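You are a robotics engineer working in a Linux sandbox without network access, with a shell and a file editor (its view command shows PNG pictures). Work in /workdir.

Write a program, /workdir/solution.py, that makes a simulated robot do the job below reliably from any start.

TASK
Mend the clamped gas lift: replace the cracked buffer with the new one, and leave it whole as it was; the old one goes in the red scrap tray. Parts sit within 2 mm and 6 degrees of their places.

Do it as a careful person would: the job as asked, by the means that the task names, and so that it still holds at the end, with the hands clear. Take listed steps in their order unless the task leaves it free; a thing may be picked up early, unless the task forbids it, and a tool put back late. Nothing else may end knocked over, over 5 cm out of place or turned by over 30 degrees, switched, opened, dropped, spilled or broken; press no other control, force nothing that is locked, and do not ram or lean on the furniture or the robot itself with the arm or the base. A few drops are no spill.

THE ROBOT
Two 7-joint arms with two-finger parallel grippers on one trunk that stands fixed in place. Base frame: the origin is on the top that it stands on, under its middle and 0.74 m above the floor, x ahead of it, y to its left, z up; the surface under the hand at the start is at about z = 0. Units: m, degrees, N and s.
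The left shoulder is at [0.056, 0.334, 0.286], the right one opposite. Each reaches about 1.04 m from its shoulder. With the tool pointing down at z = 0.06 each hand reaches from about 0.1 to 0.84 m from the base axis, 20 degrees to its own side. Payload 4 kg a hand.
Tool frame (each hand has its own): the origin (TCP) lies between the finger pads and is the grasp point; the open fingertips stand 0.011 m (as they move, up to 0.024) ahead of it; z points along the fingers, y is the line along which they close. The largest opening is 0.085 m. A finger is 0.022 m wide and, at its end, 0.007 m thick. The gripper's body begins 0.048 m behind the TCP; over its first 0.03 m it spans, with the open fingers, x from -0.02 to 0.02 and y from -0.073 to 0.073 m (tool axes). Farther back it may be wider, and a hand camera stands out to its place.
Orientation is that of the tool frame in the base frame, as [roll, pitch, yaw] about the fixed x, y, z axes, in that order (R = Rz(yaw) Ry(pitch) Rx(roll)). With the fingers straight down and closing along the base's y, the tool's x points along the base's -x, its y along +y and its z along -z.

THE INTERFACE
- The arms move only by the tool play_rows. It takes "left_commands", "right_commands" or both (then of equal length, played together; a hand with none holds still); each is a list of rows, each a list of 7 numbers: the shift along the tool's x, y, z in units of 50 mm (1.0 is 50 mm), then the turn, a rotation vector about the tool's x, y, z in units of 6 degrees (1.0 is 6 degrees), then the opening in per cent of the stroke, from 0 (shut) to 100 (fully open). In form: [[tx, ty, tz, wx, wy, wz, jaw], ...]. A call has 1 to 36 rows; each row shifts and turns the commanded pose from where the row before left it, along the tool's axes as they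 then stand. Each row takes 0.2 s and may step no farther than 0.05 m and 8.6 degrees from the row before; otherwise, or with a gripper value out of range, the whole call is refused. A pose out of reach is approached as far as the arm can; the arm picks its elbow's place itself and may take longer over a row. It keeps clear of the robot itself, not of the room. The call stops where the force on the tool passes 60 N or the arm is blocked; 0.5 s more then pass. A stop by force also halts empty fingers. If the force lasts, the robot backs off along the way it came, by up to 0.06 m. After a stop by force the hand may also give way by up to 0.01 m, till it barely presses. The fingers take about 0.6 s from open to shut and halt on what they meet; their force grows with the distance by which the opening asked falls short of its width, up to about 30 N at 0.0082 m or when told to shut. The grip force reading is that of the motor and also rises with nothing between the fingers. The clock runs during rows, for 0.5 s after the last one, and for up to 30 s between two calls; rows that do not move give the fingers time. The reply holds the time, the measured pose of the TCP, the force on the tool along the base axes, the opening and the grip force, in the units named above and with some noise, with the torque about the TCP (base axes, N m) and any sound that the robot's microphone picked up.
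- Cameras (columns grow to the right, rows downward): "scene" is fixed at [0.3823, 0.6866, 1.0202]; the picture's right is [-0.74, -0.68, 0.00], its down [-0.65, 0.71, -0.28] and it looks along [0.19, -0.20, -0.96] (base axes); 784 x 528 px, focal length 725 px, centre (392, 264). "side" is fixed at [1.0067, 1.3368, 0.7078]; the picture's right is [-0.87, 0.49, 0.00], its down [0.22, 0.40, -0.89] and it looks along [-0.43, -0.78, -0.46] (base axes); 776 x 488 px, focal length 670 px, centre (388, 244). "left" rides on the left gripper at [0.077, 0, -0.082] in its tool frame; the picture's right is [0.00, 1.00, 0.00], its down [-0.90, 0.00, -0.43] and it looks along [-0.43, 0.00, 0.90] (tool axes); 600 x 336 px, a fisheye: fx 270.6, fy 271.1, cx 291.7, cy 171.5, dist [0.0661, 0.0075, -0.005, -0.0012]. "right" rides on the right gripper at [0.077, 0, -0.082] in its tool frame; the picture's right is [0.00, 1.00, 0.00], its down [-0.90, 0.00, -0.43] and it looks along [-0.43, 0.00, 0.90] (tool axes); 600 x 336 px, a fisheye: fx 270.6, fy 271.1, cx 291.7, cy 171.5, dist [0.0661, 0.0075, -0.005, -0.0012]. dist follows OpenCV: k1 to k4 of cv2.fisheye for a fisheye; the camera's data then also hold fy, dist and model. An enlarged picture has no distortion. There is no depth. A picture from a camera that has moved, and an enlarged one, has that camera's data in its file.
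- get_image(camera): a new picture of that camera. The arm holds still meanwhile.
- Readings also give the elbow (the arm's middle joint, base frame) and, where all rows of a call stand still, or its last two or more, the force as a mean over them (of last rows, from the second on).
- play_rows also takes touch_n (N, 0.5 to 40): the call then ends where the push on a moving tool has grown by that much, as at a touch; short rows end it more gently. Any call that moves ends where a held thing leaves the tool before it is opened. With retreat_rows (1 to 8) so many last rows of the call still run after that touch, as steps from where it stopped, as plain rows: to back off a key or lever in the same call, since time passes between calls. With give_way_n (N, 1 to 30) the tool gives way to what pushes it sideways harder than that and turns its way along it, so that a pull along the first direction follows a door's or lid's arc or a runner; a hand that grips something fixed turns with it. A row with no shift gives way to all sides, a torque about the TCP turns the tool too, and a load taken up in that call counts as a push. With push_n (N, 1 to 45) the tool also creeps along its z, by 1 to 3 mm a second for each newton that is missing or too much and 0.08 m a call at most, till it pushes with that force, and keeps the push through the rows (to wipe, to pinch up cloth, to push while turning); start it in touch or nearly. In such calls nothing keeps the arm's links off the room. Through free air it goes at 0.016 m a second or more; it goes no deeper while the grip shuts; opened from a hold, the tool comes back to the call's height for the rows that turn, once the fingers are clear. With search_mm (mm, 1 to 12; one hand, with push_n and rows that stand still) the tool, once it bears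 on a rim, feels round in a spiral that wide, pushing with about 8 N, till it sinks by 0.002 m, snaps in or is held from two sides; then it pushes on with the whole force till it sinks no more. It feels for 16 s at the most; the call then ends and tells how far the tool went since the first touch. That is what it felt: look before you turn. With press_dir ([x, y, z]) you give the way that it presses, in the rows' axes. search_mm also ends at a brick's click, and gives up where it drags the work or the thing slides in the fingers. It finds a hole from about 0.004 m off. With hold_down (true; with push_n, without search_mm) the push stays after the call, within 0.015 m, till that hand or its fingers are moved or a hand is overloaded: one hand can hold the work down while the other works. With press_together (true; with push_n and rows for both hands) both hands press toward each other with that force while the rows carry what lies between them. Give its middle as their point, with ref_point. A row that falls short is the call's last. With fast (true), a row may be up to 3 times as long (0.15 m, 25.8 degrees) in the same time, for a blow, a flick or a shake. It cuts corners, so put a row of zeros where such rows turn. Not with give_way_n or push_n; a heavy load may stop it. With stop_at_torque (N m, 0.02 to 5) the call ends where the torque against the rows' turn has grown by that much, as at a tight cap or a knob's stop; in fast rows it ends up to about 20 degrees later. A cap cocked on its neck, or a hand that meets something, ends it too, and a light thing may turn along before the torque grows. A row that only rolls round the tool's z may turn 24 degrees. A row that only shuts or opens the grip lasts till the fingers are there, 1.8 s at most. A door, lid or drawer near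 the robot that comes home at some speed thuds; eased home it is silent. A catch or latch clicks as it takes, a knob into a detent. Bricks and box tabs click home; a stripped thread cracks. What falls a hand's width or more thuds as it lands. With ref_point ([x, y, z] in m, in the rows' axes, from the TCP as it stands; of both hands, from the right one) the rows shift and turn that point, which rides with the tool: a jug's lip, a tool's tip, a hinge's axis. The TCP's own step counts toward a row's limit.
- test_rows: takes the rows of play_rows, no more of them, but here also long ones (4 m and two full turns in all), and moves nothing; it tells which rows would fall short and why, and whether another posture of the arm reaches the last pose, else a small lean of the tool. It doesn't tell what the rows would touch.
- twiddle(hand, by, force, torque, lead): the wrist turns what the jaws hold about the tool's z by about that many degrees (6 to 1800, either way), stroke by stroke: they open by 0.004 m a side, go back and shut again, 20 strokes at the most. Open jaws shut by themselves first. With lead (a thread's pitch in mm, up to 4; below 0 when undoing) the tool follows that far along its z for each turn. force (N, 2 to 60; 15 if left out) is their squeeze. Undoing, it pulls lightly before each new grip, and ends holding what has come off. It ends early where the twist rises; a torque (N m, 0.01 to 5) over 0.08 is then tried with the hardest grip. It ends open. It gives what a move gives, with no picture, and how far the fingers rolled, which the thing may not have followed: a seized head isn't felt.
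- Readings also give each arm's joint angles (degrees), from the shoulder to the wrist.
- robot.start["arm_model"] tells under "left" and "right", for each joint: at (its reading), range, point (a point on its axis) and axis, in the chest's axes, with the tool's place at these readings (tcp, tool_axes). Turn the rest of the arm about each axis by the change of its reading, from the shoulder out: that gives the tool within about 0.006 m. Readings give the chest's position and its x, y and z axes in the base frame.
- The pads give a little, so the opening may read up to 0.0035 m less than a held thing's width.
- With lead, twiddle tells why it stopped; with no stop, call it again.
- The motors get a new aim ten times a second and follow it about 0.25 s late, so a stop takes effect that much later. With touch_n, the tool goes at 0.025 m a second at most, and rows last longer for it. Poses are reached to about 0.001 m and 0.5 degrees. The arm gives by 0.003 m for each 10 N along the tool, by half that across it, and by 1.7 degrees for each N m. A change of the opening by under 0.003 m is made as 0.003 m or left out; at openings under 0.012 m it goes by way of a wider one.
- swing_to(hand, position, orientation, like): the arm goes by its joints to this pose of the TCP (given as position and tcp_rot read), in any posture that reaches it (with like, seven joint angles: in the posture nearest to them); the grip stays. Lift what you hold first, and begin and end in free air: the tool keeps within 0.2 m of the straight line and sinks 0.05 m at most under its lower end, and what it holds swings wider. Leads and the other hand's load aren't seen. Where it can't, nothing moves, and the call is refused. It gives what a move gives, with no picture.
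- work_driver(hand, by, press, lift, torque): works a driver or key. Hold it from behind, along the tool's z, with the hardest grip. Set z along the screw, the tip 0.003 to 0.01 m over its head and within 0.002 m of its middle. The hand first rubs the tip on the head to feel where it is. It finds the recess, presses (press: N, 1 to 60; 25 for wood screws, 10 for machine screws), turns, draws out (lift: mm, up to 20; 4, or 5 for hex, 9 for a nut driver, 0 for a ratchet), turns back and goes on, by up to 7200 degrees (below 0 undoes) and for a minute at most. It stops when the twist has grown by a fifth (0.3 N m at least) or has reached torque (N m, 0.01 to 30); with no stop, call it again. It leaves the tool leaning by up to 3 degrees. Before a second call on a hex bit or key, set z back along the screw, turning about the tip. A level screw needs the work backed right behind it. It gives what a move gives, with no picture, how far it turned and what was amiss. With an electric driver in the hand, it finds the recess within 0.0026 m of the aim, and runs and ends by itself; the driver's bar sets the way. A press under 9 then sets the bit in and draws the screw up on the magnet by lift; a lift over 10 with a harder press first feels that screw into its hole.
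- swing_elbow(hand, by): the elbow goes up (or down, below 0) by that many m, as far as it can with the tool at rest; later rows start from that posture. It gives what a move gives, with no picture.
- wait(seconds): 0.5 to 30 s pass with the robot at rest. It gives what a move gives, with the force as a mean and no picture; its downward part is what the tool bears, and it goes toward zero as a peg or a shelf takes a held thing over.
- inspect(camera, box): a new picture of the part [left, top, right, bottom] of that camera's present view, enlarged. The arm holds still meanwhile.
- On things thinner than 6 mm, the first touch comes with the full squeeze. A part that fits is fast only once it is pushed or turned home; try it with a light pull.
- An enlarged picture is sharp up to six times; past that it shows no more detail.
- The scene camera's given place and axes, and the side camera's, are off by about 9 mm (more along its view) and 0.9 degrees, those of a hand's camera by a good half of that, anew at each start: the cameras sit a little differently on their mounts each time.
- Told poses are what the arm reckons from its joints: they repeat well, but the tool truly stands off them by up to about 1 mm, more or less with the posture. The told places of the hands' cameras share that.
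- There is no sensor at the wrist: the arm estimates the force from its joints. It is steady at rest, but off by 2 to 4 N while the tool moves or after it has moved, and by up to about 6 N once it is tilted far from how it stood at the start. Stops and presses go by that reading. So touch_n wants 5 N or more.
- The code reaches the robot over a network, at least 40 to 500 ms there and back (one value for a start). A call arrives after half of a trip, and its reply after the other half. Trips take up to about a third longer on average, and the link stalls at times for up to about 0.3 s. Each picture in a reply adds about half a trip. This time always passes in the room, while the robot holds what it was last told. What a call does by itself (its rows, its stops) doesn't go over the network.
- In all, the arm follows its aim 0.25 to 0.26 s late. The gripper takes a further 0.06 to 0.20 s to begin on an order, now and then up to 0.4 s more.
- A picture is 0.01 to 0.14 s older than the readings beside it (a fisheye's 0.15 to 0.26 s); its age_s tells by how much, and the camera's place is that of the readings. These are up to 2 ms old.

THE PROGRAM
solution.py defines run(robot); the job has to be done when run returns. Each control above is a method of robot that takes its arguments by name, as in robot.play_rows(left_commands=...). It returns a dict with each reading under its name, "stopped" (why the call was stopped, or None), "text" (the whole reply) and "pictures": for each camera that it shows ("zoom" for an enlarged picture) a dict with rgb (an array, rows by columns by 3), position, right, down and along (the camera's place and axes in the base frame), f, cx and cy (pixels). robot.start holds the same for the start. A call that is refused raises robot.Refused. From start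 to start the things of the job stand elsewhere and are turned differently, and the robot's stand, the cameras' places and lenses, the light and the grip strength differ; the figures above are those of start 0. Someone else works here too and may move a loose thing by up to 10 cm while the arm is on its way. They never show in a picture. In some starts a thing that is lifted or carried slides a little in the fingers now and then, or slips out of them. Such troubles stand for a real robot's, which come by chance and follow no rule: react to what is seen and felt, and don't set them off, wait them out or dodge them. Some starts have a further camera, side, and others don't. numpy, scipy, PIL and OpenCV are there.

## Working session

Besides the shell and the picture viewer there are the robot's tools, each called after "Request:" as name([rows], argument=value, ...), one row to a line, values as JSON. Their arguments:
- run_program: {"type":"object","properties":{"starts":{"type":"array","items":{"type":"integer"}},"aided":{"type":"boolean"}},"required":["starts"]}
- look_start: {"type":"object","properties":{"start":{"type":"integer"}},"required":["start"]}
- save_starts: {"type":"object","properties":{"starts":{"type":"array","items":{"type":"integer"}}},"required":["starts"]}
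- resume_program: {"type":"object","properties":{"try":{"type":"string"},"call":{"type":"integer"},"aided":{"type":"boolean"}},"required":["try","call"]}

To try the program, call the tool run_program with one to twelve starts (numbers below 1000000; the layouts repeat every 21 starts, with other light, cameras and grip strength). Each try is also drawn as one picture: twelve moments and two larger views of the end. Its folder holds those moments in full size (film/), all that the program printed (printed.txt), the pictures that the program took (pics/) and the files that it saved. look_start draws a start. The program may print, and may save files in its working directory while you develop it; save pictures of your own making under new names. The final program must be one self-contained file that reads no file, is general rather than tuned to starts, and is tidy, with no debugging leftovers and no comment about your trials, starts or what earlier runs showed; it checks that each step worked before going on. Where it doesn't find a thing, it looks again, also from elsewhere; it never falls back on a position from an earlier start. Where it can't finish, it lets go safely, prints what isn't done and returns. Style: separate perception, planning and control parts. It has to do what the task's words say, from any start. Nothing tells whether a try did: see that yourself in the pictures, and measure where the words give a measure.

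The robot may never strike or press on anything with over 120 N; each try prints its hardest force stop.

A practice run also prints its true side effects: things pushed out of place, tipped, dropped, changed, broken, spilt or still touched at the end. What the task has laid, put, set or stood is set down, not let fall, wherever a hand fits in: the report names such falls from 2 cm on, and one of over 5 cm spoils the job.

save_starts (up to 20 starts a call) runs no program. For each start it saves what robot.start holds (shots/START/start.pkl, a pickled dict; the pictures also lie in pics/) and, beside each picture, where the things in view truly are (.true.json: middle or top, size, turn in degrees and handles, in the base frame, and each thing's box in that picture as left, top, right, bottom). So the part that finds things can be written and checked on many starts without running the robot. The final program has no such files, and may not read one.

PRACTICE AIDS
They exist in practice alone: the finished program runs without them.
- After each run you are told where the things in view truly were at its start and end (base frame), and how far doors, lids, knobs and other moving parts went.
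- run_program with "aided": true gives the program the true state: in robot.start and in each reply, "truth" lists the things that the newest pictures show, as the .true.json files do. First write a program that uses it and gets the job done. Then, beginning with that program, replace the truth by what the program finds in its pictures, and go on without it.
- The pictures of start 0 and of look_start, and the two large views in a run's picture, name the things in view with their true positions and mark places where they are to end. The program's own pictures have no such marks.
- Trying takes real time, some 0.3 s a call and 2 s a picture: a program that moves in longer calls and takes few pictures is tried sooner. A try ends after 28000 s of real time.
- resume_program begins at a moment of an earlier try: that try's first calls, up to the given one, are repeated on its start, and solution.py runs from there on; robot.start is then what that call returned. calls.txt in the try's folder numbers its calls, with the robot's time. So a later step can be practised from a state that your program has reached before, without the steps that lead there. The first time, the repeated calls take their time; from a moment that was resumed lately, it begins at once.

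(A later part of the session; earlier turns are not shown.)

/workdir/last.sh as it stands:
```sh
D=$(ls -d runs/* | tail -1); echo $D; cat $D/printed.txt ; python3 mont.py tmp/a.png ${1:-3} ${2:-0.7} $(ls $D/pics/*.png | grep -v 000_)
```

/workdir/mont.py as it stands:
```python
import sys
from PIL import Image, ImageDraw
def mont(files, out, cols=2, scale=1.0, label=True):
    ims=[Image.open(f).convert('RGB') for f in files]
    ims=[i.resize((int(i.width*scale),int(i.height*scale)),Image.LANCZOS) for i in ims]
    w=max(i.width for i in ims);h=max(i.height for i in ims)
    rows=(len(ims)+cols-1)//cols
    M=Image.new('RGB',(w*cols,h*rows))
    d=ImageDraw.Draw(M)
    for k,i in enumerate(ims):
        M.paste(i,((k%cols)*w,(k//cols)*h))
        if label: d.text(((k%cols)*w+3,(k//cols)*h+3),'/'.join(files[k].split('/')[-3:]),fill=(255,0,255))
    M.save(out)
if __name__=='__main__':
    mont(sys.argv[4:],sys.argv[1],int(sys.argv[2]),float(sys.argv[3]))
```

Request:
run_program(starts=[0], aided=true)

```text
start 0: the program ran to its end; ended at 318 s after 208 calls; force stops 0; side effects: none; picture: runs/007_start0/film.png
truly, at the start (base frame, m): new buffer middle [0.555, 0.419, 0.008], turned 96.0 degrees; outer sleeve middle [0.708, 0.508, 0.094], turned -135.0 degrees; copper washer middle [0.708, 0.508, 0.153], turned -135.0 degrees; retaining cap middle [0.708, 0.508, 0.163], turned -135.0 degrees; scrap tray top [0.606, 0.536, 0.004], turned -151.0 degrees
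truly, at the end (base frame, m): new buffer middle [0.555, 0.419, 0.008], turned 96.0 degrees; outer sleeve middle [0.708, 0.508, 0.094], turned -135.0 degrees; copper washer middle [0.708, 0.508, 0.153], turned -135.0 degrees; retaining cap middle [0.408, 0.365, 0.007], turned -139.0 degrees; scrap tray top [0.606, 0.536, 0.004], turned -151.0 degrees; red scrap tray middle [0.606, 0.536, 0.013], turned -151.0 degrees; leaflet middle [0.712, 0.251, 0.133], turned -137.0 degrees
53] [0.028, 0.028, 0.002] -135.0 0 [0.152, 0.154]
   T retaining cap [0.408, 0.365, 0.007] [0.018, 0.018, 0.014] -139.0 0 [0.0, 0.015]
set e [-5.7 -3.2 79.4] p [0.4643, 0.3668, 0.1004] [-179.9, 0.0, 179.9] F [-0.6, 0.2, -0.7] w 0.0 g 24.3 q [ -45   48  -64  110 -128  -58  -43]
snap r2_table [ 77.9   0.4 -81.4] [-4.295e-01 -4.000e-04  9.030e-01]
touch e [-5.9 -3.7 79. ] p [0.4641, 0.3663, 0.1] [-179.9, 0.0, 179.9] F [1.1, 2.0, -0.1] w 0.0369 g 0.1 q [ -45   48  -64  110 -128  -58  -43]
backoff e [-5.7 -3.9 79.2] p [0.4643, 0.3661, 0.1802] [-179.9, 0.1, 179.9] F [0.0, 0.3, -2.1] w 0.0369 g 0.1 q [ -50   42  -72  104 -137  -68  -37]
grip e [-5.7 -3.8 79.2] p [0.4643, 0.3662, 0.1802] [-179.9, 0.0, 179.9] F [0.2, 0.6, -1.9] w 0.0 g 24.3 q [ -49   42  -72  104 -137  -68  -37]
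snap r2_retaken [ 78.    0.4 -81.4] [-0.4298  0.      0.9029]
   T new buffer [0.555, 0.419, 0.008] [0.024, 0.024, 0.015] 96.0 0 [0.0, 0.015]
   T outer sleeve [0.708, 0.508, 0.094] [0.05, 0.05, 0.115] -135.0 0 [0.037, 0.152]
   T copper washer [0.708, 0.508, 0.153] [0.028, 0.028, 0.002] -135.0 0 [0.152, 0.154]
   T retaining cap [0.408, 0.365, 0.007] [0.018, 0.018, 0.014] -139.0 0 [0.0, 0.015]
snap old_rod [ 78.3   0.6 -81.7] [-4.297e-01 -5.000e-04  9.029e-01]
old down e [-5.  -3.9 78.2] p [0.703, 0.5041, 0.2213] [-179.9, 0.0, 179.9] F [-0.6, 1.7, -0.5] w 0.0369 g 0.0 q [ -26   64  -61   29 -127 -100    1]
grip e [-4.9 -3.9 77. ] p [0.7031, 0.5041, 0.2201] [-179.9, 0.0, 179.9] F [-0.4, 2.6, -1.5] w 0.0 g 24.2 q [ -26   64  -61   29 -127 -100    1]
snap old_gripped [ 78.3   0.4 -81.3] [-4.297e-01 -6.000e-04  9.030e-01]
snap old_held [ 78.6   0.4 -81.6] [-4.298e-01 -4.000e-04  9.029e-01]
   T new buffer [0.555, 0.419, 0.008] [0.024, 0.024, 0.015] 96.0 0 [0.0, 0.015]
   T outer sleeve [0.708, 0.508, 0.094] [0.05, 0.05, 0.115] -135.0 0 [0.037, 0.152]
   T copper washer [0.708, 0.508, 0.153] [0.028, 0.028, 0.002] -135.0 0 [0.152, 0.154]
   T retaining cap [0.408, 0.365, 0.007] [0.018, 0.018, 0.014] -139.0 0 [0.0, 0.015]
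set e [-6.3 -4.4 78.8] p [0.5487, 0.3406, 0.0998] [-179.9, -0.2, 179.9] F [0.7, 0.0, -1.3] w 0.0 g 24.2 q [ -35   55  -63   93 -128  -66  -41]
snap old_table [ 78.    0.5 -81.3] [-4.295e-01  1.000e-04  9.031e-01]
snap bare [ 78.4   0.3 -81.5] [-4.301e-01  1.000e-04  9.029e-01]
rodtop e [-5.  -4.2 78.3] p [0.703, 0.5038, 0.2633] [-179.9, -0.2, 179.9] F [0.5, 1.1, 0.4] w 0.0 g 24.4 q [ -22   64  -60   17 -125 -107    6]
snap side_bare [ 78.    0.5 -82.4] [-0.4303 -0.0012  0.9027]
```

```bash
cd /workdir; sh last.sh 6 0.52 | grep -v "T new buffer" | cut -c1-200 | grep -v "^   T" ; ls $(ls -d runs/* | tail -1)
```

```text
runs/007_start0
snap cal0 [ 78.2   0.3 -81.7] [-4.305e-01  3.000e-04  9.026e-01]
snap cal-90 [ 77.4  -1.5 -81.5] [-4.292e-01 -5.000e-04  9.033e-01]
snap cal-180 [ 75.5  -0.5 -81.3] [-0.4301 -0.0011  0.9028]
snap cal-270 [ 76.4   1.2 -81.5] [-4.316e-01  2.000e-04  9.020e-01]
snap calh [ 75.5  -0.4 -81.5] [-0.4305 -0.0011  0.9026]
snap cals [ 77.3  -1.3 -81.2] [-0.4304 -0.0012  0.9027]
snap calf [ 77.9   0.1 -81.6] [-0.4293 -0.      0.9032]
captop e [0.2 0.  3.3] p [0.7082, 0.508, 0.1933] [179.8, 0.2, -180.0] F [-0.1, 0.2, 5.8] w 0.0 g 19.8 q [ -18   59  -12   33   10   89 -168]
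snap side_all [ 77.9   0.3 -82.3] [-0.4295 -0.      0.903 ]
swung e [ 0.4  0.5 -0. ] p [0.7031, 0.5104, 0.2226] [179.7, 30.0, 160.0] F [2.7, 2.7, -0.8] w 0.0325 g 0.2 q [ -53   52  -60   74   35   50 -162]
down e [ 0.3 -0.1  0.5] p [0.703, 0.5098, 0.1831] [179.7, 29.9, 160.0] F [0.2, 2.5, -1.6] w 0.0325 g 0.0 q [ -52   53  -55   77   34   43 -160]
grip e [ 0.2 -0.1  0.5] p [0.7029, 0.5098, 0.1831] [179.7, 30.0, 159.9] F [0.0, 2.3, -1.3] w 0.0177 g 29.9 q [ -52   53  -55   77   34   43 -160]
pulled e [ 0.4 -0.1  1.1] p [0.7031, 0.5098, 0.2187] [179.7, 30.0, 160.0] F [1.9, 3.6, -1.9] w 0.0177 g 29.4 q [ -52   50  -56   74   31   48 -159] heard: pop
snap cap_lean [ 78.2  -0.1 -82.2] [-4.300e-01 -7.000e-04  9.028e-01]
set e [ 4.3  1.5 83.7] p [0.399, 0.3634, 0.1093] [-179.6, 29.3, 160.0] F [1.4, 1.1, 0.7] w 0.0177 g 29.7 q [-76  55 -86 145 -79 -41 -62]
snap cap_table [ 78.4   0.2 -81.4] [-4.288e-01  3.000e-04  9.034e-01]
snap cu_rod [ 78.3   0.3 -81.9] [-4.287e-01  6.000e-04  9.035e-01]
cu down e [-5.1 -4.6 79.5] p [0.7029, 0.5034, 0.2534] [-179.9, -0.4, 179.9] F [0.7, 1.4, -3.5] w 0.0405 g 0.0 q [ -23   65  -65   20 -122 -106    4]
grip e [-5.1 -4.6 79.6] p [0.7029, 0.5034, 0.2535] [-179.9, -0.4, 179.9] F [0.6, 1.4, -3.4] w 0.0 g 21.8 q [ -23   65  -65   20 -122 -106    4]
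snap cu_gripped [ 78.3   0.3 -81.4] [-4.291e-01  3.000e-04  9.032e-01]
snap cu_held [ 78.7   0.5 -81.4] [-4.292e-01  7.000e-04  9.033e-01]
set e [-5.8 -3.6 80.4] p [0.4342, 0.3964, 0.1014] [-179.9, -0.4, 179.9] F [0.8, 0.6, -2.8] w 0.0 g 22.2 q [ -53   50  -70  114 -125  -60  -44]
snap cu_table [ 78.2   0.5 -81.6] [-4.290e-01  2.000e-04  9.033e-01]
touch e [-5.8 -4.  80.6] p [0.4342, 0.396, 0.1016] [-179.9, -0.4, 179.9] F [-1.7, 1.4, -0.4] w 0.0401 g 0.0 q [ -53   50  -70  114 -125  -60  -44]
backoff e [-6.3 -4.1 81.2] p [0.4337, 0.3959, 0.1838] [-179.9, -0.2, 179.9] F [-0.4, 1.4, -2.6] w 0.0401 g 0.1 q [ -58   43  -79  108 -135  -70  -36]
grip e [-6.  -3.6 80.7] p [0.434, 0.3964, 0.1833] [-180.0, -0.3, 179.9] F [0.5, 1.9, -2.0] w 0.0 g 24.1 q [ -58   43  -79  108 -134  -70  -36]
snap cu_retaken [ 78.3   0.5 -81.5] [-4.301e-01 -1.000e-04  9.028e-01]
snap sleeve_rod [ 78.4   0.5 -81.7] [-4.296e-01  2.000e-04  9.031e-01]
sleeve e [-5.4 -4.8 78.8] p [0.6987, 0.5032, 0.2203] [180.0, 14.8, 179.8] F [-0.5, 1.9, -0.1] w 0.0 g 20.9 q [ -43   58  -71   61 -123  -76  -13]
snap sleeve_gripped [ 77.9   0.4 -81.8] [-4.293e-01  8.000e-04  9.031e-01]
up e [-5.3 -4.8 78.2] p [0.6988, 0.5032, 0.3647] [180.0, 14.8, 179.8] F [0.4, 1.4, -1.4] w 0.0 g 22.0 q [ -34   52  -72   36 -126  -96   -2]
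snap sleeve_held [ 78.1   0.5 -81.7] [-4.295e-01 -4.000e-04  9.031e-01]
set e [-5.4 -3.5 78.8] p [0.4507, 0.2765, 0.1813] [180.0, 14.8, 179.8] F [1.1, 0.1, -0.7] w 0.0 g 21.3 q [ -43   30  -73  120 -129  -48  -59]
snap sleeve_table [ 78.3   0.5 -81.8] [-4.290e-01  8.000e-04  9.033e-01]
snap side_stack [ 77.7   0.2 -82.5] [-4.291e-01 -9.000e-04  9.033e-01]
snap r1_rod [ 78.4   0.4 -81.6] [-0.4303  0.0014  0.9028]
r1 down e [-4.7 -4.2 78.5] p [0.7033, 0.5038, 0.2401] [-179.8, -0.1, 179.9] F [0.5, 2.0, 0.1] w 0.0372 g 0.0 q [ -24   64  -61   24 -126 -103    3]
grip e [-4.7 -4.1 78.6] p [0.7033, 0.5039, 0.2402] [-179.8, -0.1, 179.9] F [0.5, 2.0, 0.1] w 0.0 g 22.8 q [ -24   64  -61   24 -126 -103    3]
snap r1_gripped [ 78.1   0.3 -81.5] [-0.4298  0.0014  0.903 ]
snap r1_held [ 78.4   0.1 -81.4] [-0.4297  0.0015  0.903 ]
set e [-5.6 -3.4 78.6] p [0.4744, 0.4366, 0.0996] [-179.8, -0.1, 179.9] F [-0.8, 2.1, 0.4] w 0.0 g 22.6 q [ -53   50  -65  106 -127  -61  -33]
snap r1_table [ 78.4   0.4 -81.8] [-0.4296  0.0012  0.903 ]
touch e [-5.6 -4.1 79. ] p [0.4744, 0.4359, 0.1] [-179.8, -0.1, 179.9] F [0.0, 0.9, 0.8] w 0.0369 g 0.1 q [ -53   50  -64  106 -128  -60  -33]
backoff e [-5.  -3.2 79.6] p [0.475, 0.4368, 0.1806] [-179.9, 0.0, 179.9] F [0.8, 0.8, -0.6] w 0.0369 g 0.0 q [ -56   44  -71  100 -136  -70  -27]
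grip e [-5.  -3.3 79.4] p [0.475, 0.4367, 0.1804] [-179.9, -0.1, 179.9] F [0.8, 0.9, -0.6] w 0.0 g 24.4 q [ -56   44  -71  100 -136  -70  -27]
snap r1_retaken [ 78.5   0.3 -81.5] [-4.297e-01 -1.000e-04  9.030e-01]
snap cage_rod [ 78.3   0.3 -81.4] [-4.303e-01 -1.000e-04  9.028e-01]
cage down e [-5.  -3.9 78.1] p [0.703, 0.5041, 0.2373] [-179.9, -0.1, 179.9] F [-2.9, 0.6, 0.2] w 0.034 g 0.0 q [ -25   64  -61   25 -126 -102    2]
grip e [-5.  -3.9 78.2] p [0.703, 0.5041, 0.2374] [-179.9, 0.0, 179.9] F [-3.0, 0.7, 0.2] w 0.0 g 23.7 q [ -25   64  -61   25 -126 -102    2]
snap cage_gripped [ 78.1   0.4 -81.5] [-0.4289  0.      0.9033]
snap cage_held [ 78.3   0.4 -81.5] [-4.292e-01  1.000e-04  9.032e-01]
set e [-5.7 -4.  78.1] p [0.5143, 0.476, 0.0991] [-179.8, -0.1, 179.9] F [0.2, 0.4, -0.8] w 0.0 g 24.1 q [ -53   55  -64   96 -127  -66  -26]
snap cage_table [ 78.1   0.3 -81.3] [-0.4302  0.0012  0.9028]
touch e [-5.4 -4.6 78.6] p [0.5146, 0.4754, 0.0996] [-179.8, -0.1, 179.9] F [-1.0, 1.7, -0.6] w 0.034 g 0.1 q [ -53   55  -64   96 -126  -66  -26]
backoff e [-6.  -4.3 78.8] p [0.514, 0.4757, 0.1794] [-179.9, 0.1, 179.9] F [-1.0, -0.6, -3.2] w 0.034 g 0.1 q [ -55   49  -70   90 -133  -75  -21]
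grip e [-5.3 -4.6 78.9] p [0.5147, 0.4754, 0.1795] [-179.9, 0.0, 179.9] F [-0.2, -0.3, -2.5] w 0.0 g 24.1 q [ -55   49  -70   90 -133  -75  -21]
snap cage_retaken [ 78.6   0.4 -81.4] [-4.291e-01 -4.000e-04  9.033e-01]
snap r2_rod [ 78.2   0.2 -81.2] [-0.4298  0.      0.9029]
r2 down e [-4.8 -4.  78.4] p [0.7032, 0.504, 0.233] [-179.9, 0.0, 179.9] F [0.5, 1.1, -0.9] w 0.0369 g 0.1 q [ -25   64  -60   26 -128 -101    2]
grip e [-4.8 -4.  78.4] p [0.7032, 0.504, 0.233] [-179.9, 0.0, 179.9] F [0.4, 1.0, -0.9] w 0.0 g 24.1 q [ -25   64  -60   26 -128 -101    2]
snap r2_gripped [ 78.1   0.7 -81.3] [-4.297e-01 -5.000e-04  9.030e-01]
snap r2_held [ 78.4   0.7 -81.5] [-4.292e-01 -4.000e-04  9.032e-01]
set e [-5.7 -3.2 79.4] p [0.4643, 0.3668, 0.1004] [-179.9, 0.0, 179.9] F [-0.6, 0.2, -0.7] w 0.0 g 24.3 q [ -45   48  -64  110 -128  -58  -43]
snap r2_table [ 77.9   0.4 -81.4] [-4.295e-01 -4.000e-04  9.030e-01]
touch e [-5.9 -3.7 79. ] p [0.4641, 0.3663, 0.1] [-179.9, 0.0, 179.9] F [1.1, 2.0, -0.1] w 0.0369 g 0.1 q [ -45   48  -64  110 -128  -58  -43]
backoff e [-5.7 -3.9 79.2] p [0.4643, 0.3661, 0.1802] [-179.9, 0.1, 179.9] F [0.0, 0.3, -2.1] w 0.0369 g 0.1 q [ -50   42  -72  104 -137  -68  -37]
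grip e [-5.7 -3.8 79.2] p [0.4643, 0.3662, 0.1802] [-179.9, 0.0, 179.9] F [0.2, 0.6, -1.9] w 0.0 g 24.3 q [ -49   42  -72  104 -137  -68  -37]
snap r2_retaken [ 78.    0.4 -81.4] [-0.4298  0.      0.9029]
snap old_rod [ 78.3   0.6 -81.7] [-4.297e-01 -5.000e-04  9.029e-01]
old down e [-5.  -3.9 78.2] p [0.703, 0.5041, 0.2213] [-179.9, 0.0, 179.9] F [-0.6, 1.7, -0.5] w 0.0369 g 0.0 q [ -26   64  -61   29 -127 -100    1]
grip e [-4.9 -3.9 77. ] p [0.7031, 0.5041, 0.2201] [-179.9, 0.0, 179.9] F [-0.4, 2.6, -1.5] w 0.0 g 24.2 q [ -26   64  -61   29 -127 -100    1]
snap old_gripped [ 78.3   0.4 -81.3] [-4.297e-01 -6.000e-04  9.030e-01]
snap old_held [ 78.6   0.4 -81.6] [-4.298e-01 -4.000e-04  9.029e-01]
set e [-6.3 -4.4 78.8] p [0.5487, 0.3406, 0.0998] [-179.9, -0.2, 179.9] F [0.7, 0.0, -1.3] w 0.0 g 24.2 q [ -35   55  -63   93 -128  -66  -41]
snap old_table [ 78.    0.5 -81.3] [-4.295e-01  1.000e-04  9.031e-01]
snap bare [ 78.4   0.3 -81.5] [-4.301e-01  1.000e-04  9.029e-01]
rodtop e [-5.  -4.2 78.3] p [0.703, 0.5038, 0.2633] [-179.9, -0.2, 179.9] F [0.5, 1.1, 0.4] w 0.0 g 24.4 q [ -22   64  -60   17 -125 -107    6]
snap side_bare [ 78.    0.5 -82.4] [-0.4303 -0.0012  0.9027]
calls.txt
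data.pkl
film
film.png
pics
printed.txt
solution.py
```

View /workdir/tmp/a.png

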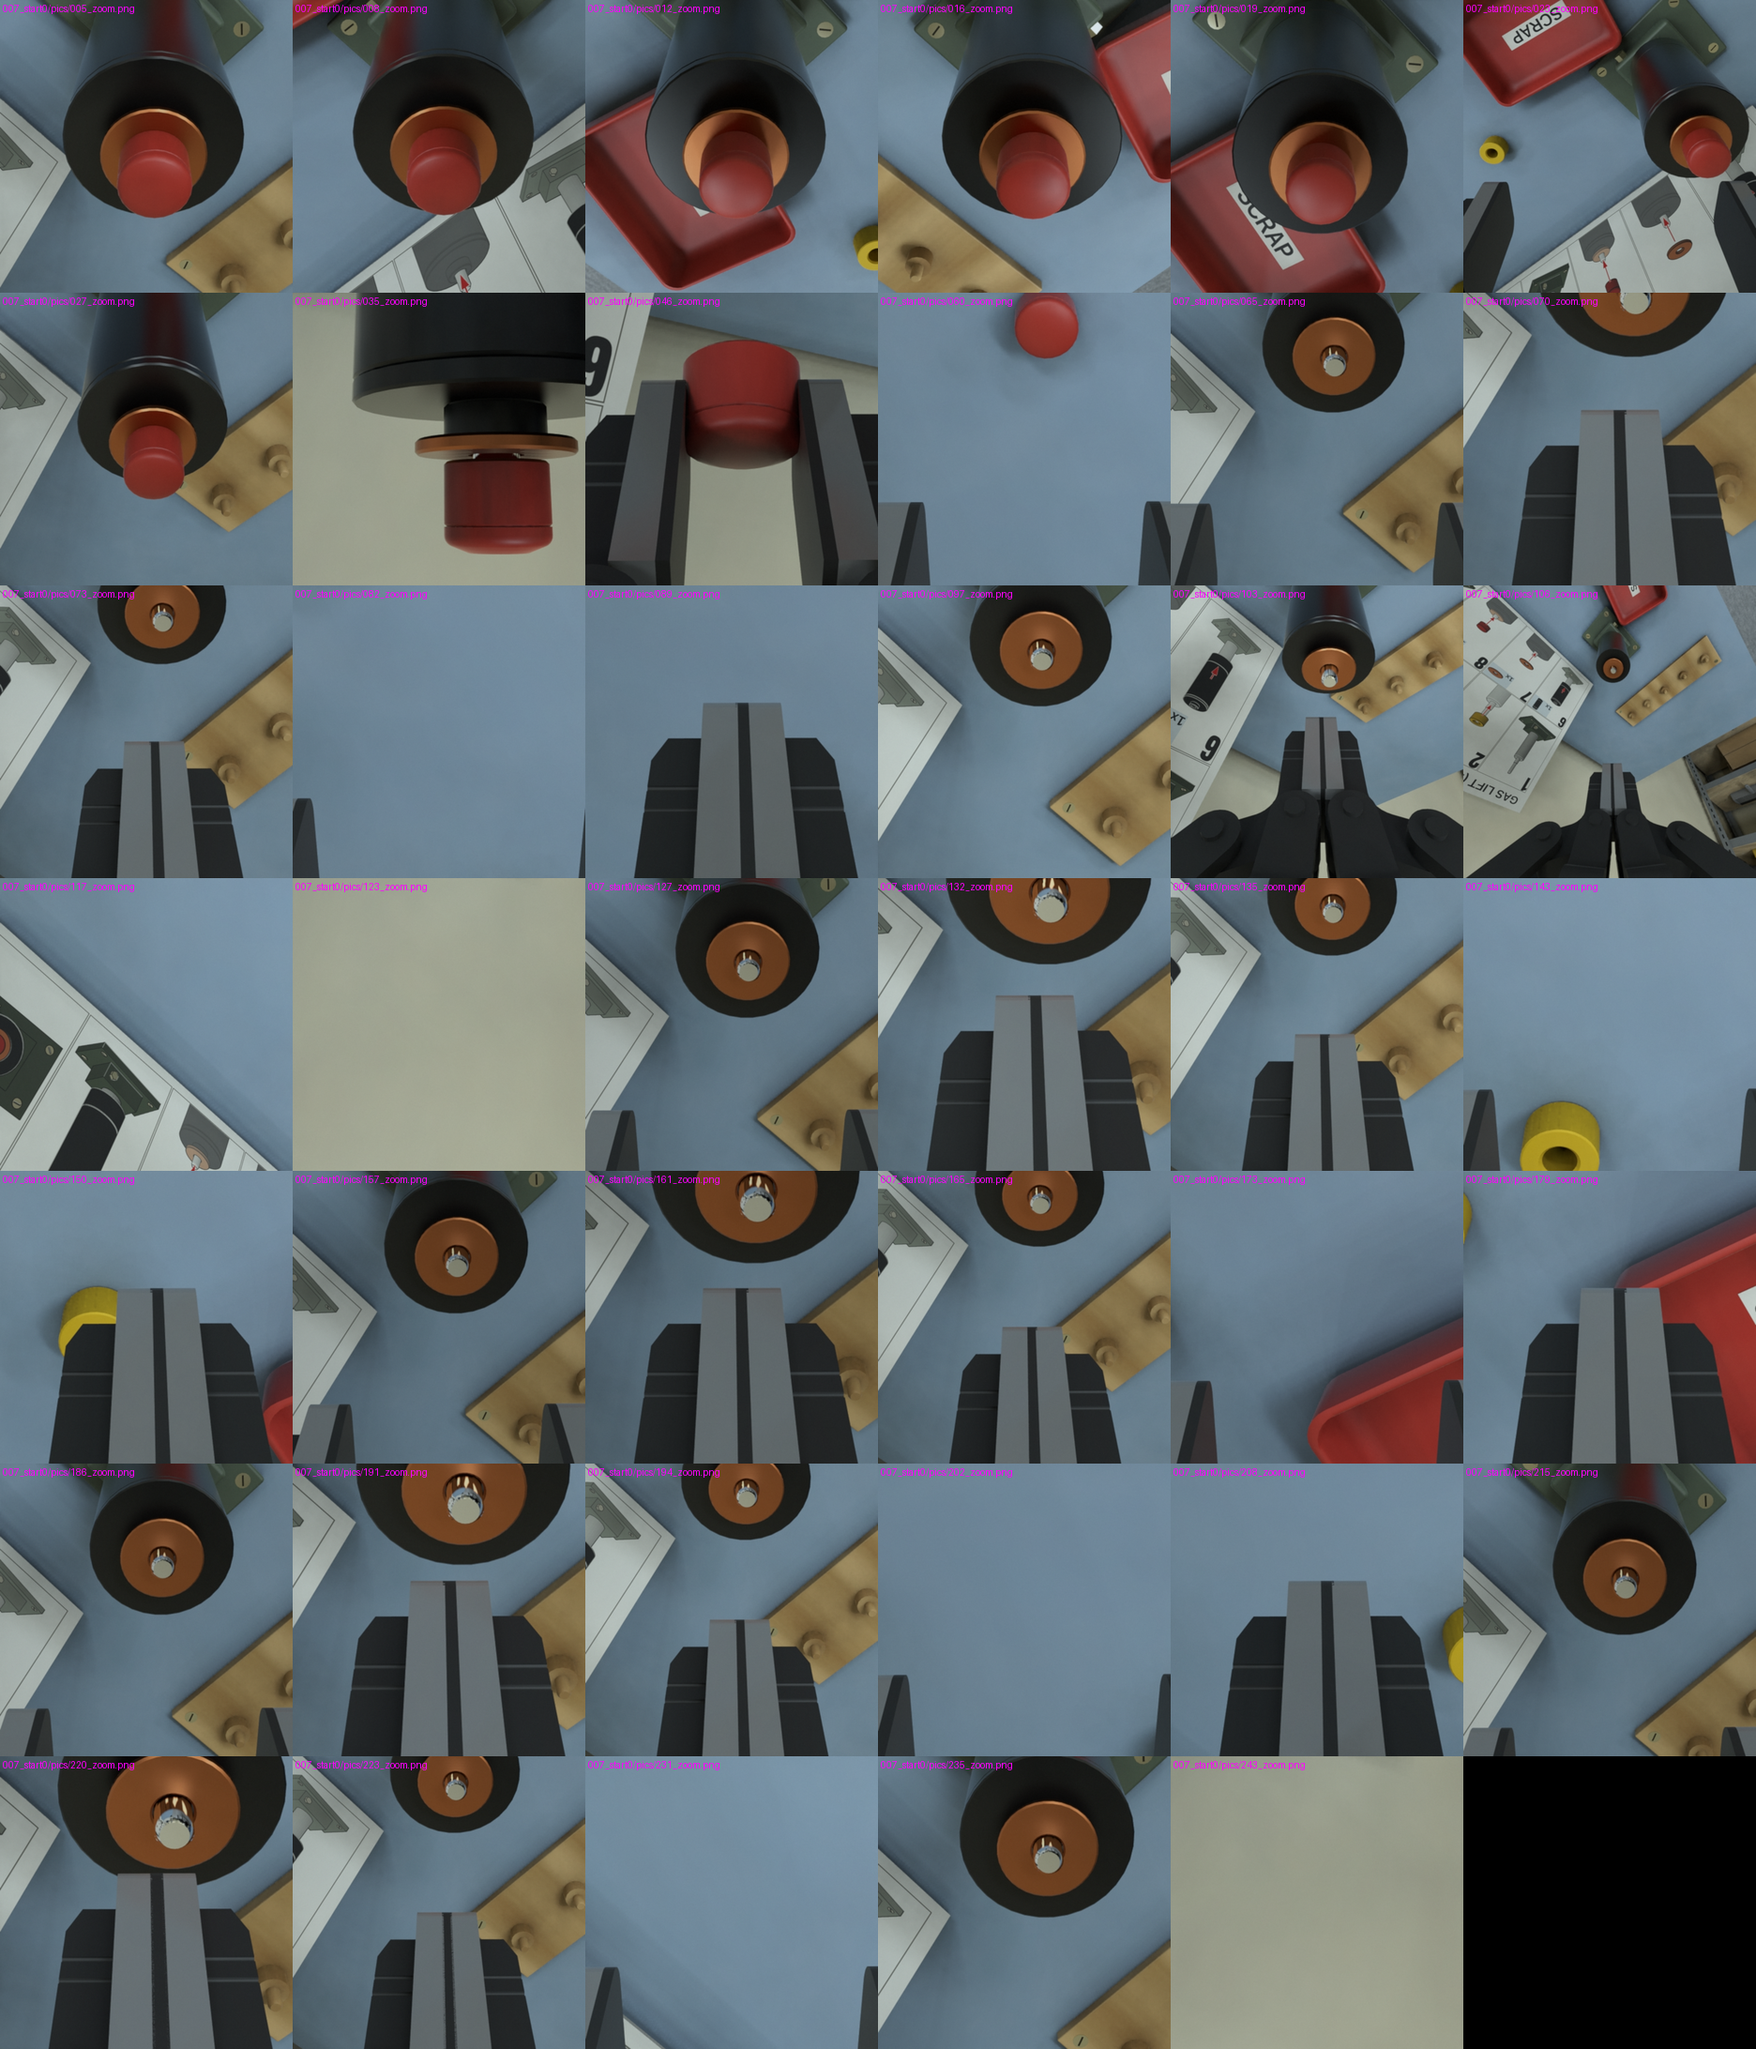

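```bash
cd /workdir; ls; cat lib0.py; cat exp.py; cat last.sh; cat geo.py; cat kin.py; cat mont.py
```

```text
exp.py
geo.py
kin.py
last.sh
lib0.py
mont.py
pics
runs
shots
solution.py
start0
tmp
import numpy as np, time, pickle
from scipy.spatial.transform import Rotation as Rot
SIDE=None
def facing(az, lean=0.0):
    R0=np.diag([-1.,1.,-1.])
    return Rot.from_euler('z',az,degrees=True).as_matrix()@Rot.from_euler('y',-lean,degrees=True).as_matrix()@R0
class Arm:
    def __init__(s,robot,R=None,jaw=None):
        s.r=robot; s.last=robot.start; s.jaw=min(100,s.last['left_gripper_width']/0.085*100) if jaw is None else jaw
        s.cp=s.p; s.cR=s.R if R is None else R
    @property
    def p(s): return np.array(s.last['left_position'])
    @property
    def R(s): return Rot.from_euler('xyz',s.last['left_tcp_rot'],degrees=True).as_matrix()
    def rows(s,p,R,step=0.04,astep=7,p0=None,R0=None):
        p0=s.cp if p0 is None else p0; R0=s.cR if R0 is None else R0
        rv=Rot.from_matrix(R0.T@R).as_rotvec()
        n=int(max(1,np.ceil(np.linalg.norm(p-p0)/step),np.ceil(np.degrees(np.linalg.norm(rv))/astep)))
        out=[]
        for i in range(n):
            Ri=R0@Rot.from_rotvec(rv*i/n).as_matrix()
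            out.append([*map(float,Ri.T@(p-p0)/n/0.05),*map(float,np.degrees(rv)/n/6),float(s.jaw)])
        return out
    def show(s,tag=''):
        l=s.last
        print(tag,'e',np.round((s.p-s.cp)*1000,1),'p',l['left_position'],l['left_tcp_rot'],'F',l['left_force'],'w',l['left_gripper_width'],'g',l['left_grasp_force'],'q',np.round(l['left_joint angles']).astype(int), *[x[:110] for x in l['text'].split('\n') if not x.startswith(('left','right_','chest','clock'))])
    def play(s,rows,tag='',**k):
        s.last=s.r.play_rows(left_commands=rows,**k)
        if s.last['stopped']: s.cp=np.array([s.cp[0],s.cp[1],s.p[2]])
        s.show(tag); return s.last
    def move(s,p,R=None,step=0.04,mm=None,tag='',still=0,**k):
        if mm is not None: s.jaw=mm/85*100
        R=s.cR if R is None else R
        p=np.array(p,float)
        rows=s.rows(p,R,step)+[[0,0,0,0,0,0,float(s.jaw)]]*still
        s.cp,s.cR=p,R
        while rows:
            s.play(rows[:36],tag,**k); rows=rows[36:]
            if s.last['stopped']: break
        return s.last
    def z(s,z,**k): return s.move([s.cp[0],s.cp[1],z],**k)
    def trim(s,p,tol=0.0003,n=4):
        p=np.array(p,float)
        for i in range(n):
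            e=p-s.p
            if np.abs(e).max()<tol: return
            up=p+[0,0,0.003]; s.cp=s.p
            rows=s.rows(up,s.cR)+s.rows(p,s.cR,p0=up); s.cp=p
            s.play(rows,'  trim')
    def grip(s,mm,n=1):
        s.jaw=mm/85*100
        return s.play([[0,0,0,0,0,0,float(s.jaw)]]*n,'grip %s'%mm)
    def zoom(s,cam,P,half=0.05):
        c=SIDE
        d=np.array(P)-c['position']; z=d@c['along']
        u=c['cx']+c['f']*(d@c['right'])/z; v=c['cy']+c['f']*(d@c['down'])/z; h=c['f']*half/z
        return s.r.inspect(camera=cam,box=[int(u-h*1.5),int(v-h),int(u+h*1.5),int(v+h)])
    def hz(s,v=230,h=50): return s.r.inspect(camera='left',box=[292-h,v-h,292+h,v+h])
def truth(r,skip=('leaflet','scrap tray','red scrap tray')):
    for t in r.get('truth',[]):
        if t['name'] not in skip: print('   T',*t.values())
SIDE={'position': np.array([1.0067, 1.3368, 0.7078]), 'right': np.array([-0.8734,  0.4869,  0.    ]), 'down': np.array([ 0.2221,  0.3984, -0.8899]), 'along': np.array([-0.4333, -0.7773, -0.4561]), 'f': 670.4, 'cx': 388, 'cy': 244}
DATA=[]
def snap(a,tag,v=200,h=60):
    a.last=a.r.play_rows(left_commands=[[0,0,0,0,0,0,float(a.jaw)]]*2)
    r=a.hz(v,h); pic=r['pictures']['zoom']
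    DATA.append(dict(tag=tag,pic=pic,p=a.p,R=a.R,w=a.last['left_gripper_width'],truth=r.get('truth')))
    pickle.dump(DATA,open('data.pkl','wb'))
    print('snap',tag,np.round(a.R.T@(pic['position']-a.p)*1000,1),np.round(a.R.T@pic['along'],4))
    return r
def tip(w): return 0.011+np.sqrt(0.0575**2-(w/2000-0.0055)**2)-0.044
def run(robot):
    a=Arm(robot)
    L=np.array([t for t in robot.start['truth'] if t['name']=='retaining cap'][0]['centre'][:2])
    show=a.show; a.show=lambda tag='':None
    R=facing(0)
    a.move([*(L-[0.08,0.02]),0.25],R,mm=70)
    for az in (0,-90,-180,-270):
        a.move([*L,0.205],facing(az),step=0.02); snap(a,'cal%d'%az,190,70)
    a.move([*L,0.24],facing(-180),step=0.02); snap(a,'calh',160,60)
    a.move([*(L-[0.04,0.0]),0.21],facing(-90),step=0.02); snap(a,'cals',190,110)
    a.move([*(L-[0.04,0.0]),0.21],facing(0),step=0.02); snap(a,'calf',240,70)
    a.move([*L,0.205],facing(0),step=0.02,mm=0); a.z(0.19,step=0.004,still=2); show('captop'); a.z(0.21)
    # side view
    a.move([*(L-[0.03,0.008]),0.20],facing(0,45),mm=70);a.z(0.165); snap(a,'side_all',235,50); a.z(0.21)
    R=facing(-20,30); tp=np.array([*L,0.156])+facing(-20)[:,0]*0.003-R[:,0]*0.011; p=tp-R[:,2]*tip(18)
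    a.move(p+[0,0,0.04],R,mm=32); 
    a.last=robot.swing_to(hand='left',position=list(map(float,p+[0,0,0.04])),orientation=list(map(float,Rot.from_matrix(R).as_euler('xyz',degrees=True))),like=[-55,56,-65,82,45,42,-160])
    a.cp,a.cR=p+[0,0,0.04],R; show('swung')
    a.move(p,step=0.005,still=2); show('down'); a.grip(0); show('grip')
    a.z(p[2]+0.035,step=0.002); show('pulled'); truth(snap(a,'cap_lean',230,50))
    a.z(0.23)
    spots={'cap':[0.40,0.36],'cu':[0.44,0.40],'r1':[0.48,0.44],'cage':[0.52,0.48],'r2':[0.47,0.37],'old':[0.555,0.345],'sl':[0.46,0.28]}
    a.move([*(np.array(spots['cap'])+p[:2]-L),0.2]); a.z(0.04); a.z(p[2]-0.155-0.002,step=0.004); show('set'); a.grip(32); a.z(0.06); a.z(0.21)
    R=facing(0)
    a.move([*spots['cap'],0.21],R); a.z(0.06); truth(snap(a,'cap_table',190,50)); a.z(0.21)
    def off(name,ztip,d,hgt,low):
        a.move([*L,0.205],R,mm=d+12); snap(a,name+'_rod',int(190-(0.155-ztip)*700),60)
        a.z(ztip+tip(d),step=0.004,still=2); show(name+' down'); z0=a.p[2]; a.grip(0); show('grip'); snap(a,name+'_gripped',220,50)
        a.z(0.205,step=0.004); truth(snap(a,name+'_held',205,65))
        a.move([*spots[name],0.205]); a.z(0.04); a.z(0.021,step=0.004,still=1); show('set'); a.grip(d+12); a.z(0.05); snap(a,name+'_table',190,50)
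        if name!='old':
            a.z(0.021,step=0.005,still=1); show('touch'); a.z(a.p[2]+0.001); show('backoff'); a.grip(0); show('grip'); a.z(0.06); truth(snap(a,name+'_retaken',220,50))
            a.z(0.021,step=0.005,still=1); a.grip(d+12)
        a.z(0.205)
    off('cu',0.150,28,0,0)
    R2=facing(0,15)
    a.move([*L,0.205],R,mm=70); snap(a,'sleeve_rod',185,60)
    p=np.array([*L,0.127])-R2[:,2]*0.015
    a.move(p+[0,0,0.06],R2,mm=70); a.move(p,step=0.01); a.grip(0); show('sleeve'); snap(a,'sleeve_gripped',215,115)
    a.z(p[2]+0.145,step=0.01); show('up'); truth(snap(a,'sleeve_held',168,168))
    a.move([*(np.array(spots['sl'])+p[:2]-L),p[2]+0.145]); a.z(p[2]-0.02); a.z(p[2]-0.039,step=0.004); show('set'); a.grip(70); a.z(0.22)
    a.move([*spots['sl'],0.22],R); a.z(0.16); snap(a,'sleeve_table',200,70); a.z(0.22)
    a.move([*(L-[0.03,0.008]),0.20],facing(0,45),mm=70);a.z(0.145); snap(a,'side_stack',235,50); a.z(0.21)
    off('r1',0.1375,25,0,0)
    off('cage',0.135,22,0,0)
    off('r2',0.1305,25,0,0)
    off('old',0.119,24,0,0)
    a.move([*L,0.205],R,mm=50); snap(a,'bare',170,50)
    a.move([*L,0.205],R,mm=0); a.z(0.185,step=0.004,still=2); show('rodtop'); a.z(0.21)
    a.move([*(L-[0.03,0.008]),0.20],facing(0,45),mm=70);a.z(0.145); snap(a,'side_bare',235,55); a.z(0.21)
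D=$(ls -d runs/* | tail -1); echo $D; cat $D/printed.txt ; python3 mont.py tmp/a.png ${1:-3} ${2:-0.7} $(ls $D/pics/*.png | grep -v 000_)
import numpy as np, json, pickle, cv2
def cam_json(p): 
    c=json.load(open(p)); 
    for k in ('position','right','down','along'): c[k]=np.array(c[k])
    return c
def ray(c,u,v):
    if c.get('model')=='fisheye':
        K=np.array([[c['f'],0,c['cx']],[0,c['fy'],c['cy']],[0,0,1]])
        x,y=cv2.fisheye.undistortPoints(np.array([[[u,v]]],float),K,np.array(c['dist']))[0,0]
    else:
        x=(u-c['cx'])/c['f'];y=(v-c['cy'])/c.get('fy',c['f'])
    return c['right']*x+c['down']*y+c['along']
def onz(c,u,v,z):
    d=ray(c,u,v); return c['position']+d*(z-c['position'][2])/d[2]
import numpy as np, pickle
from scipy.spatial.transform import Rotation as Rot
from scipy.optimize import least_squares
S=pickle.load(open('/workdir/shots/0/start.pkl','rb')); M=S['arm_model']['left']; CH=np.array(S['chest position'])
P=np.array(M['point'])+CH; A=np.array(M['axis']); A/=np.linalg.norm(A,axis=1)[:,None]; Q0=np.array(M['at']); T0=np.array(M['tcp'])+CH; R0=np.array(M['tool_axes']).T
def facing(az, lean=0.0):
    return Rot.from_euler('z',az,degrees=True).as_matrix()@Rot.from_euler('y',-lean,degrees=True).as_matrix()@np.diag([-1.,1.,-1.])
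up=(P[3]-P[1])/np.linalg.norm(P[3]-P[1]); fo=(P[5]-P[3])/np.linalg.norm(P[5]-P[3]); ha=R0[:,2]
MASS=[(1,1.1636,P[1]+up*0.0996),(2,1.1636,P[1]+up*0.328),(3,0.93,P[3]+fo*0.0755),(4,0.678,P[3]+fo*0.272),(5,0.678,P[5]+ha*0.045),(6,0.5,P[5]+ha*0.135),(6,1.1,P[5]+ha*0.22)]
def fk(q):
    R=np.eye(3);t=np.zeros(3);pts=[];axs=[];Ts=[]
    for i in range(7):
        p=R@P[i]+t;a=R@A[i];pts.append(p);axs.append(a)
        Ri=Rot.from_rotvec(a*np.radians(q[i]-Q0[i])).as_matrix()
        R=Ri@R;t=Ri@(t-p)+p;Ts.append((R,t))
    return R@T0+t,R@R0,np.array(pts),np.array(axs),Ts
def maxpull(q):
    p,R,pts,axs,Ts=fk(q); out=[]
    for j in range(7):
        g=sum(axs[j]@np.cross(Ts[k][0]@c+Ts[k][1]-pts[j],[0,0,-9.81*m]) for k,m,c in MASS if k>=j)
        f=axs[j]@np.cross(p-pts[j],[0,0,-1.]); lim=39 if j<4 else 9
        out.append(min(999,(lim-g*np.sign(f))/max(abs(f),1e-6)))
    return np.array(out)
def ik(p,R,q3,q0):
    def res(q):
        a,b,*_=fk(q); return np.r_[(a-p)*10,Rot.from_matrix(b.T@R).as_rotvec(),(q[2]-q3)*0.01]
    r=least_squares(res,q0); return r.x,np.abs(r.fun).max()
if __name__=='__main__':
    q=np.array([-12.0, 58.5, 13.3, 34.2, -11.3, 88.2, -160.6]); print(fk(q)[0],maxpull(q).round())
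    for lean in (0,15,25,35,45):
      for az in (15,-15,45):
        for q3 in (0,30,60,90,-30,-60,-90):
            R=facing(az,lean); tip=np.array([0.708,0.508,0.164]); p=tip-R[:,2]*0.015
            qq,e=ik(p,R,q3,np.array([-15+q3*0.4,50,q3,60,-q3,50,-160]))
            if e<1e-3 and (az==15 or lean in(25,35)): print(lean,az,q3,qq.round(),maxpull(qq).round(),'elbow',fk(qq)[2][3].round(2))
import sys
from PIL import Image, ImageDraw
def mont(files, out, cols=2, scale=1.0, label=True):
    ims=[Image.open(f).convert('RGB') for f in files]
    ims=[i.resize((int(i.width*scale),int(i.height*scale)),Image.LANCZOS) for i in ims]
    w=max(i.width for i in ims);h=max(i.height for i in ims)
    rows=(len(ims)+cols-1)//cols
    M=Image.new('RGB',(w*cols,h*rows))
    d=ImageDraw.Draw(M)
    for k,i in enumerate(ims):
        M.paste(i,((k%cols)*w,(k//cols)*h))
        if label: d.text(((k%cols)*w+3,(k//cols)*h+3),'/'.join(files[k].split('/')[-3:]),fill=(255,0,255))
    M.save(out)
if __name__=='__main__':
    mont(sys.argv[4:],sys.argv[1],int(sys.argv[2]),float(sys.argv[3]))
```

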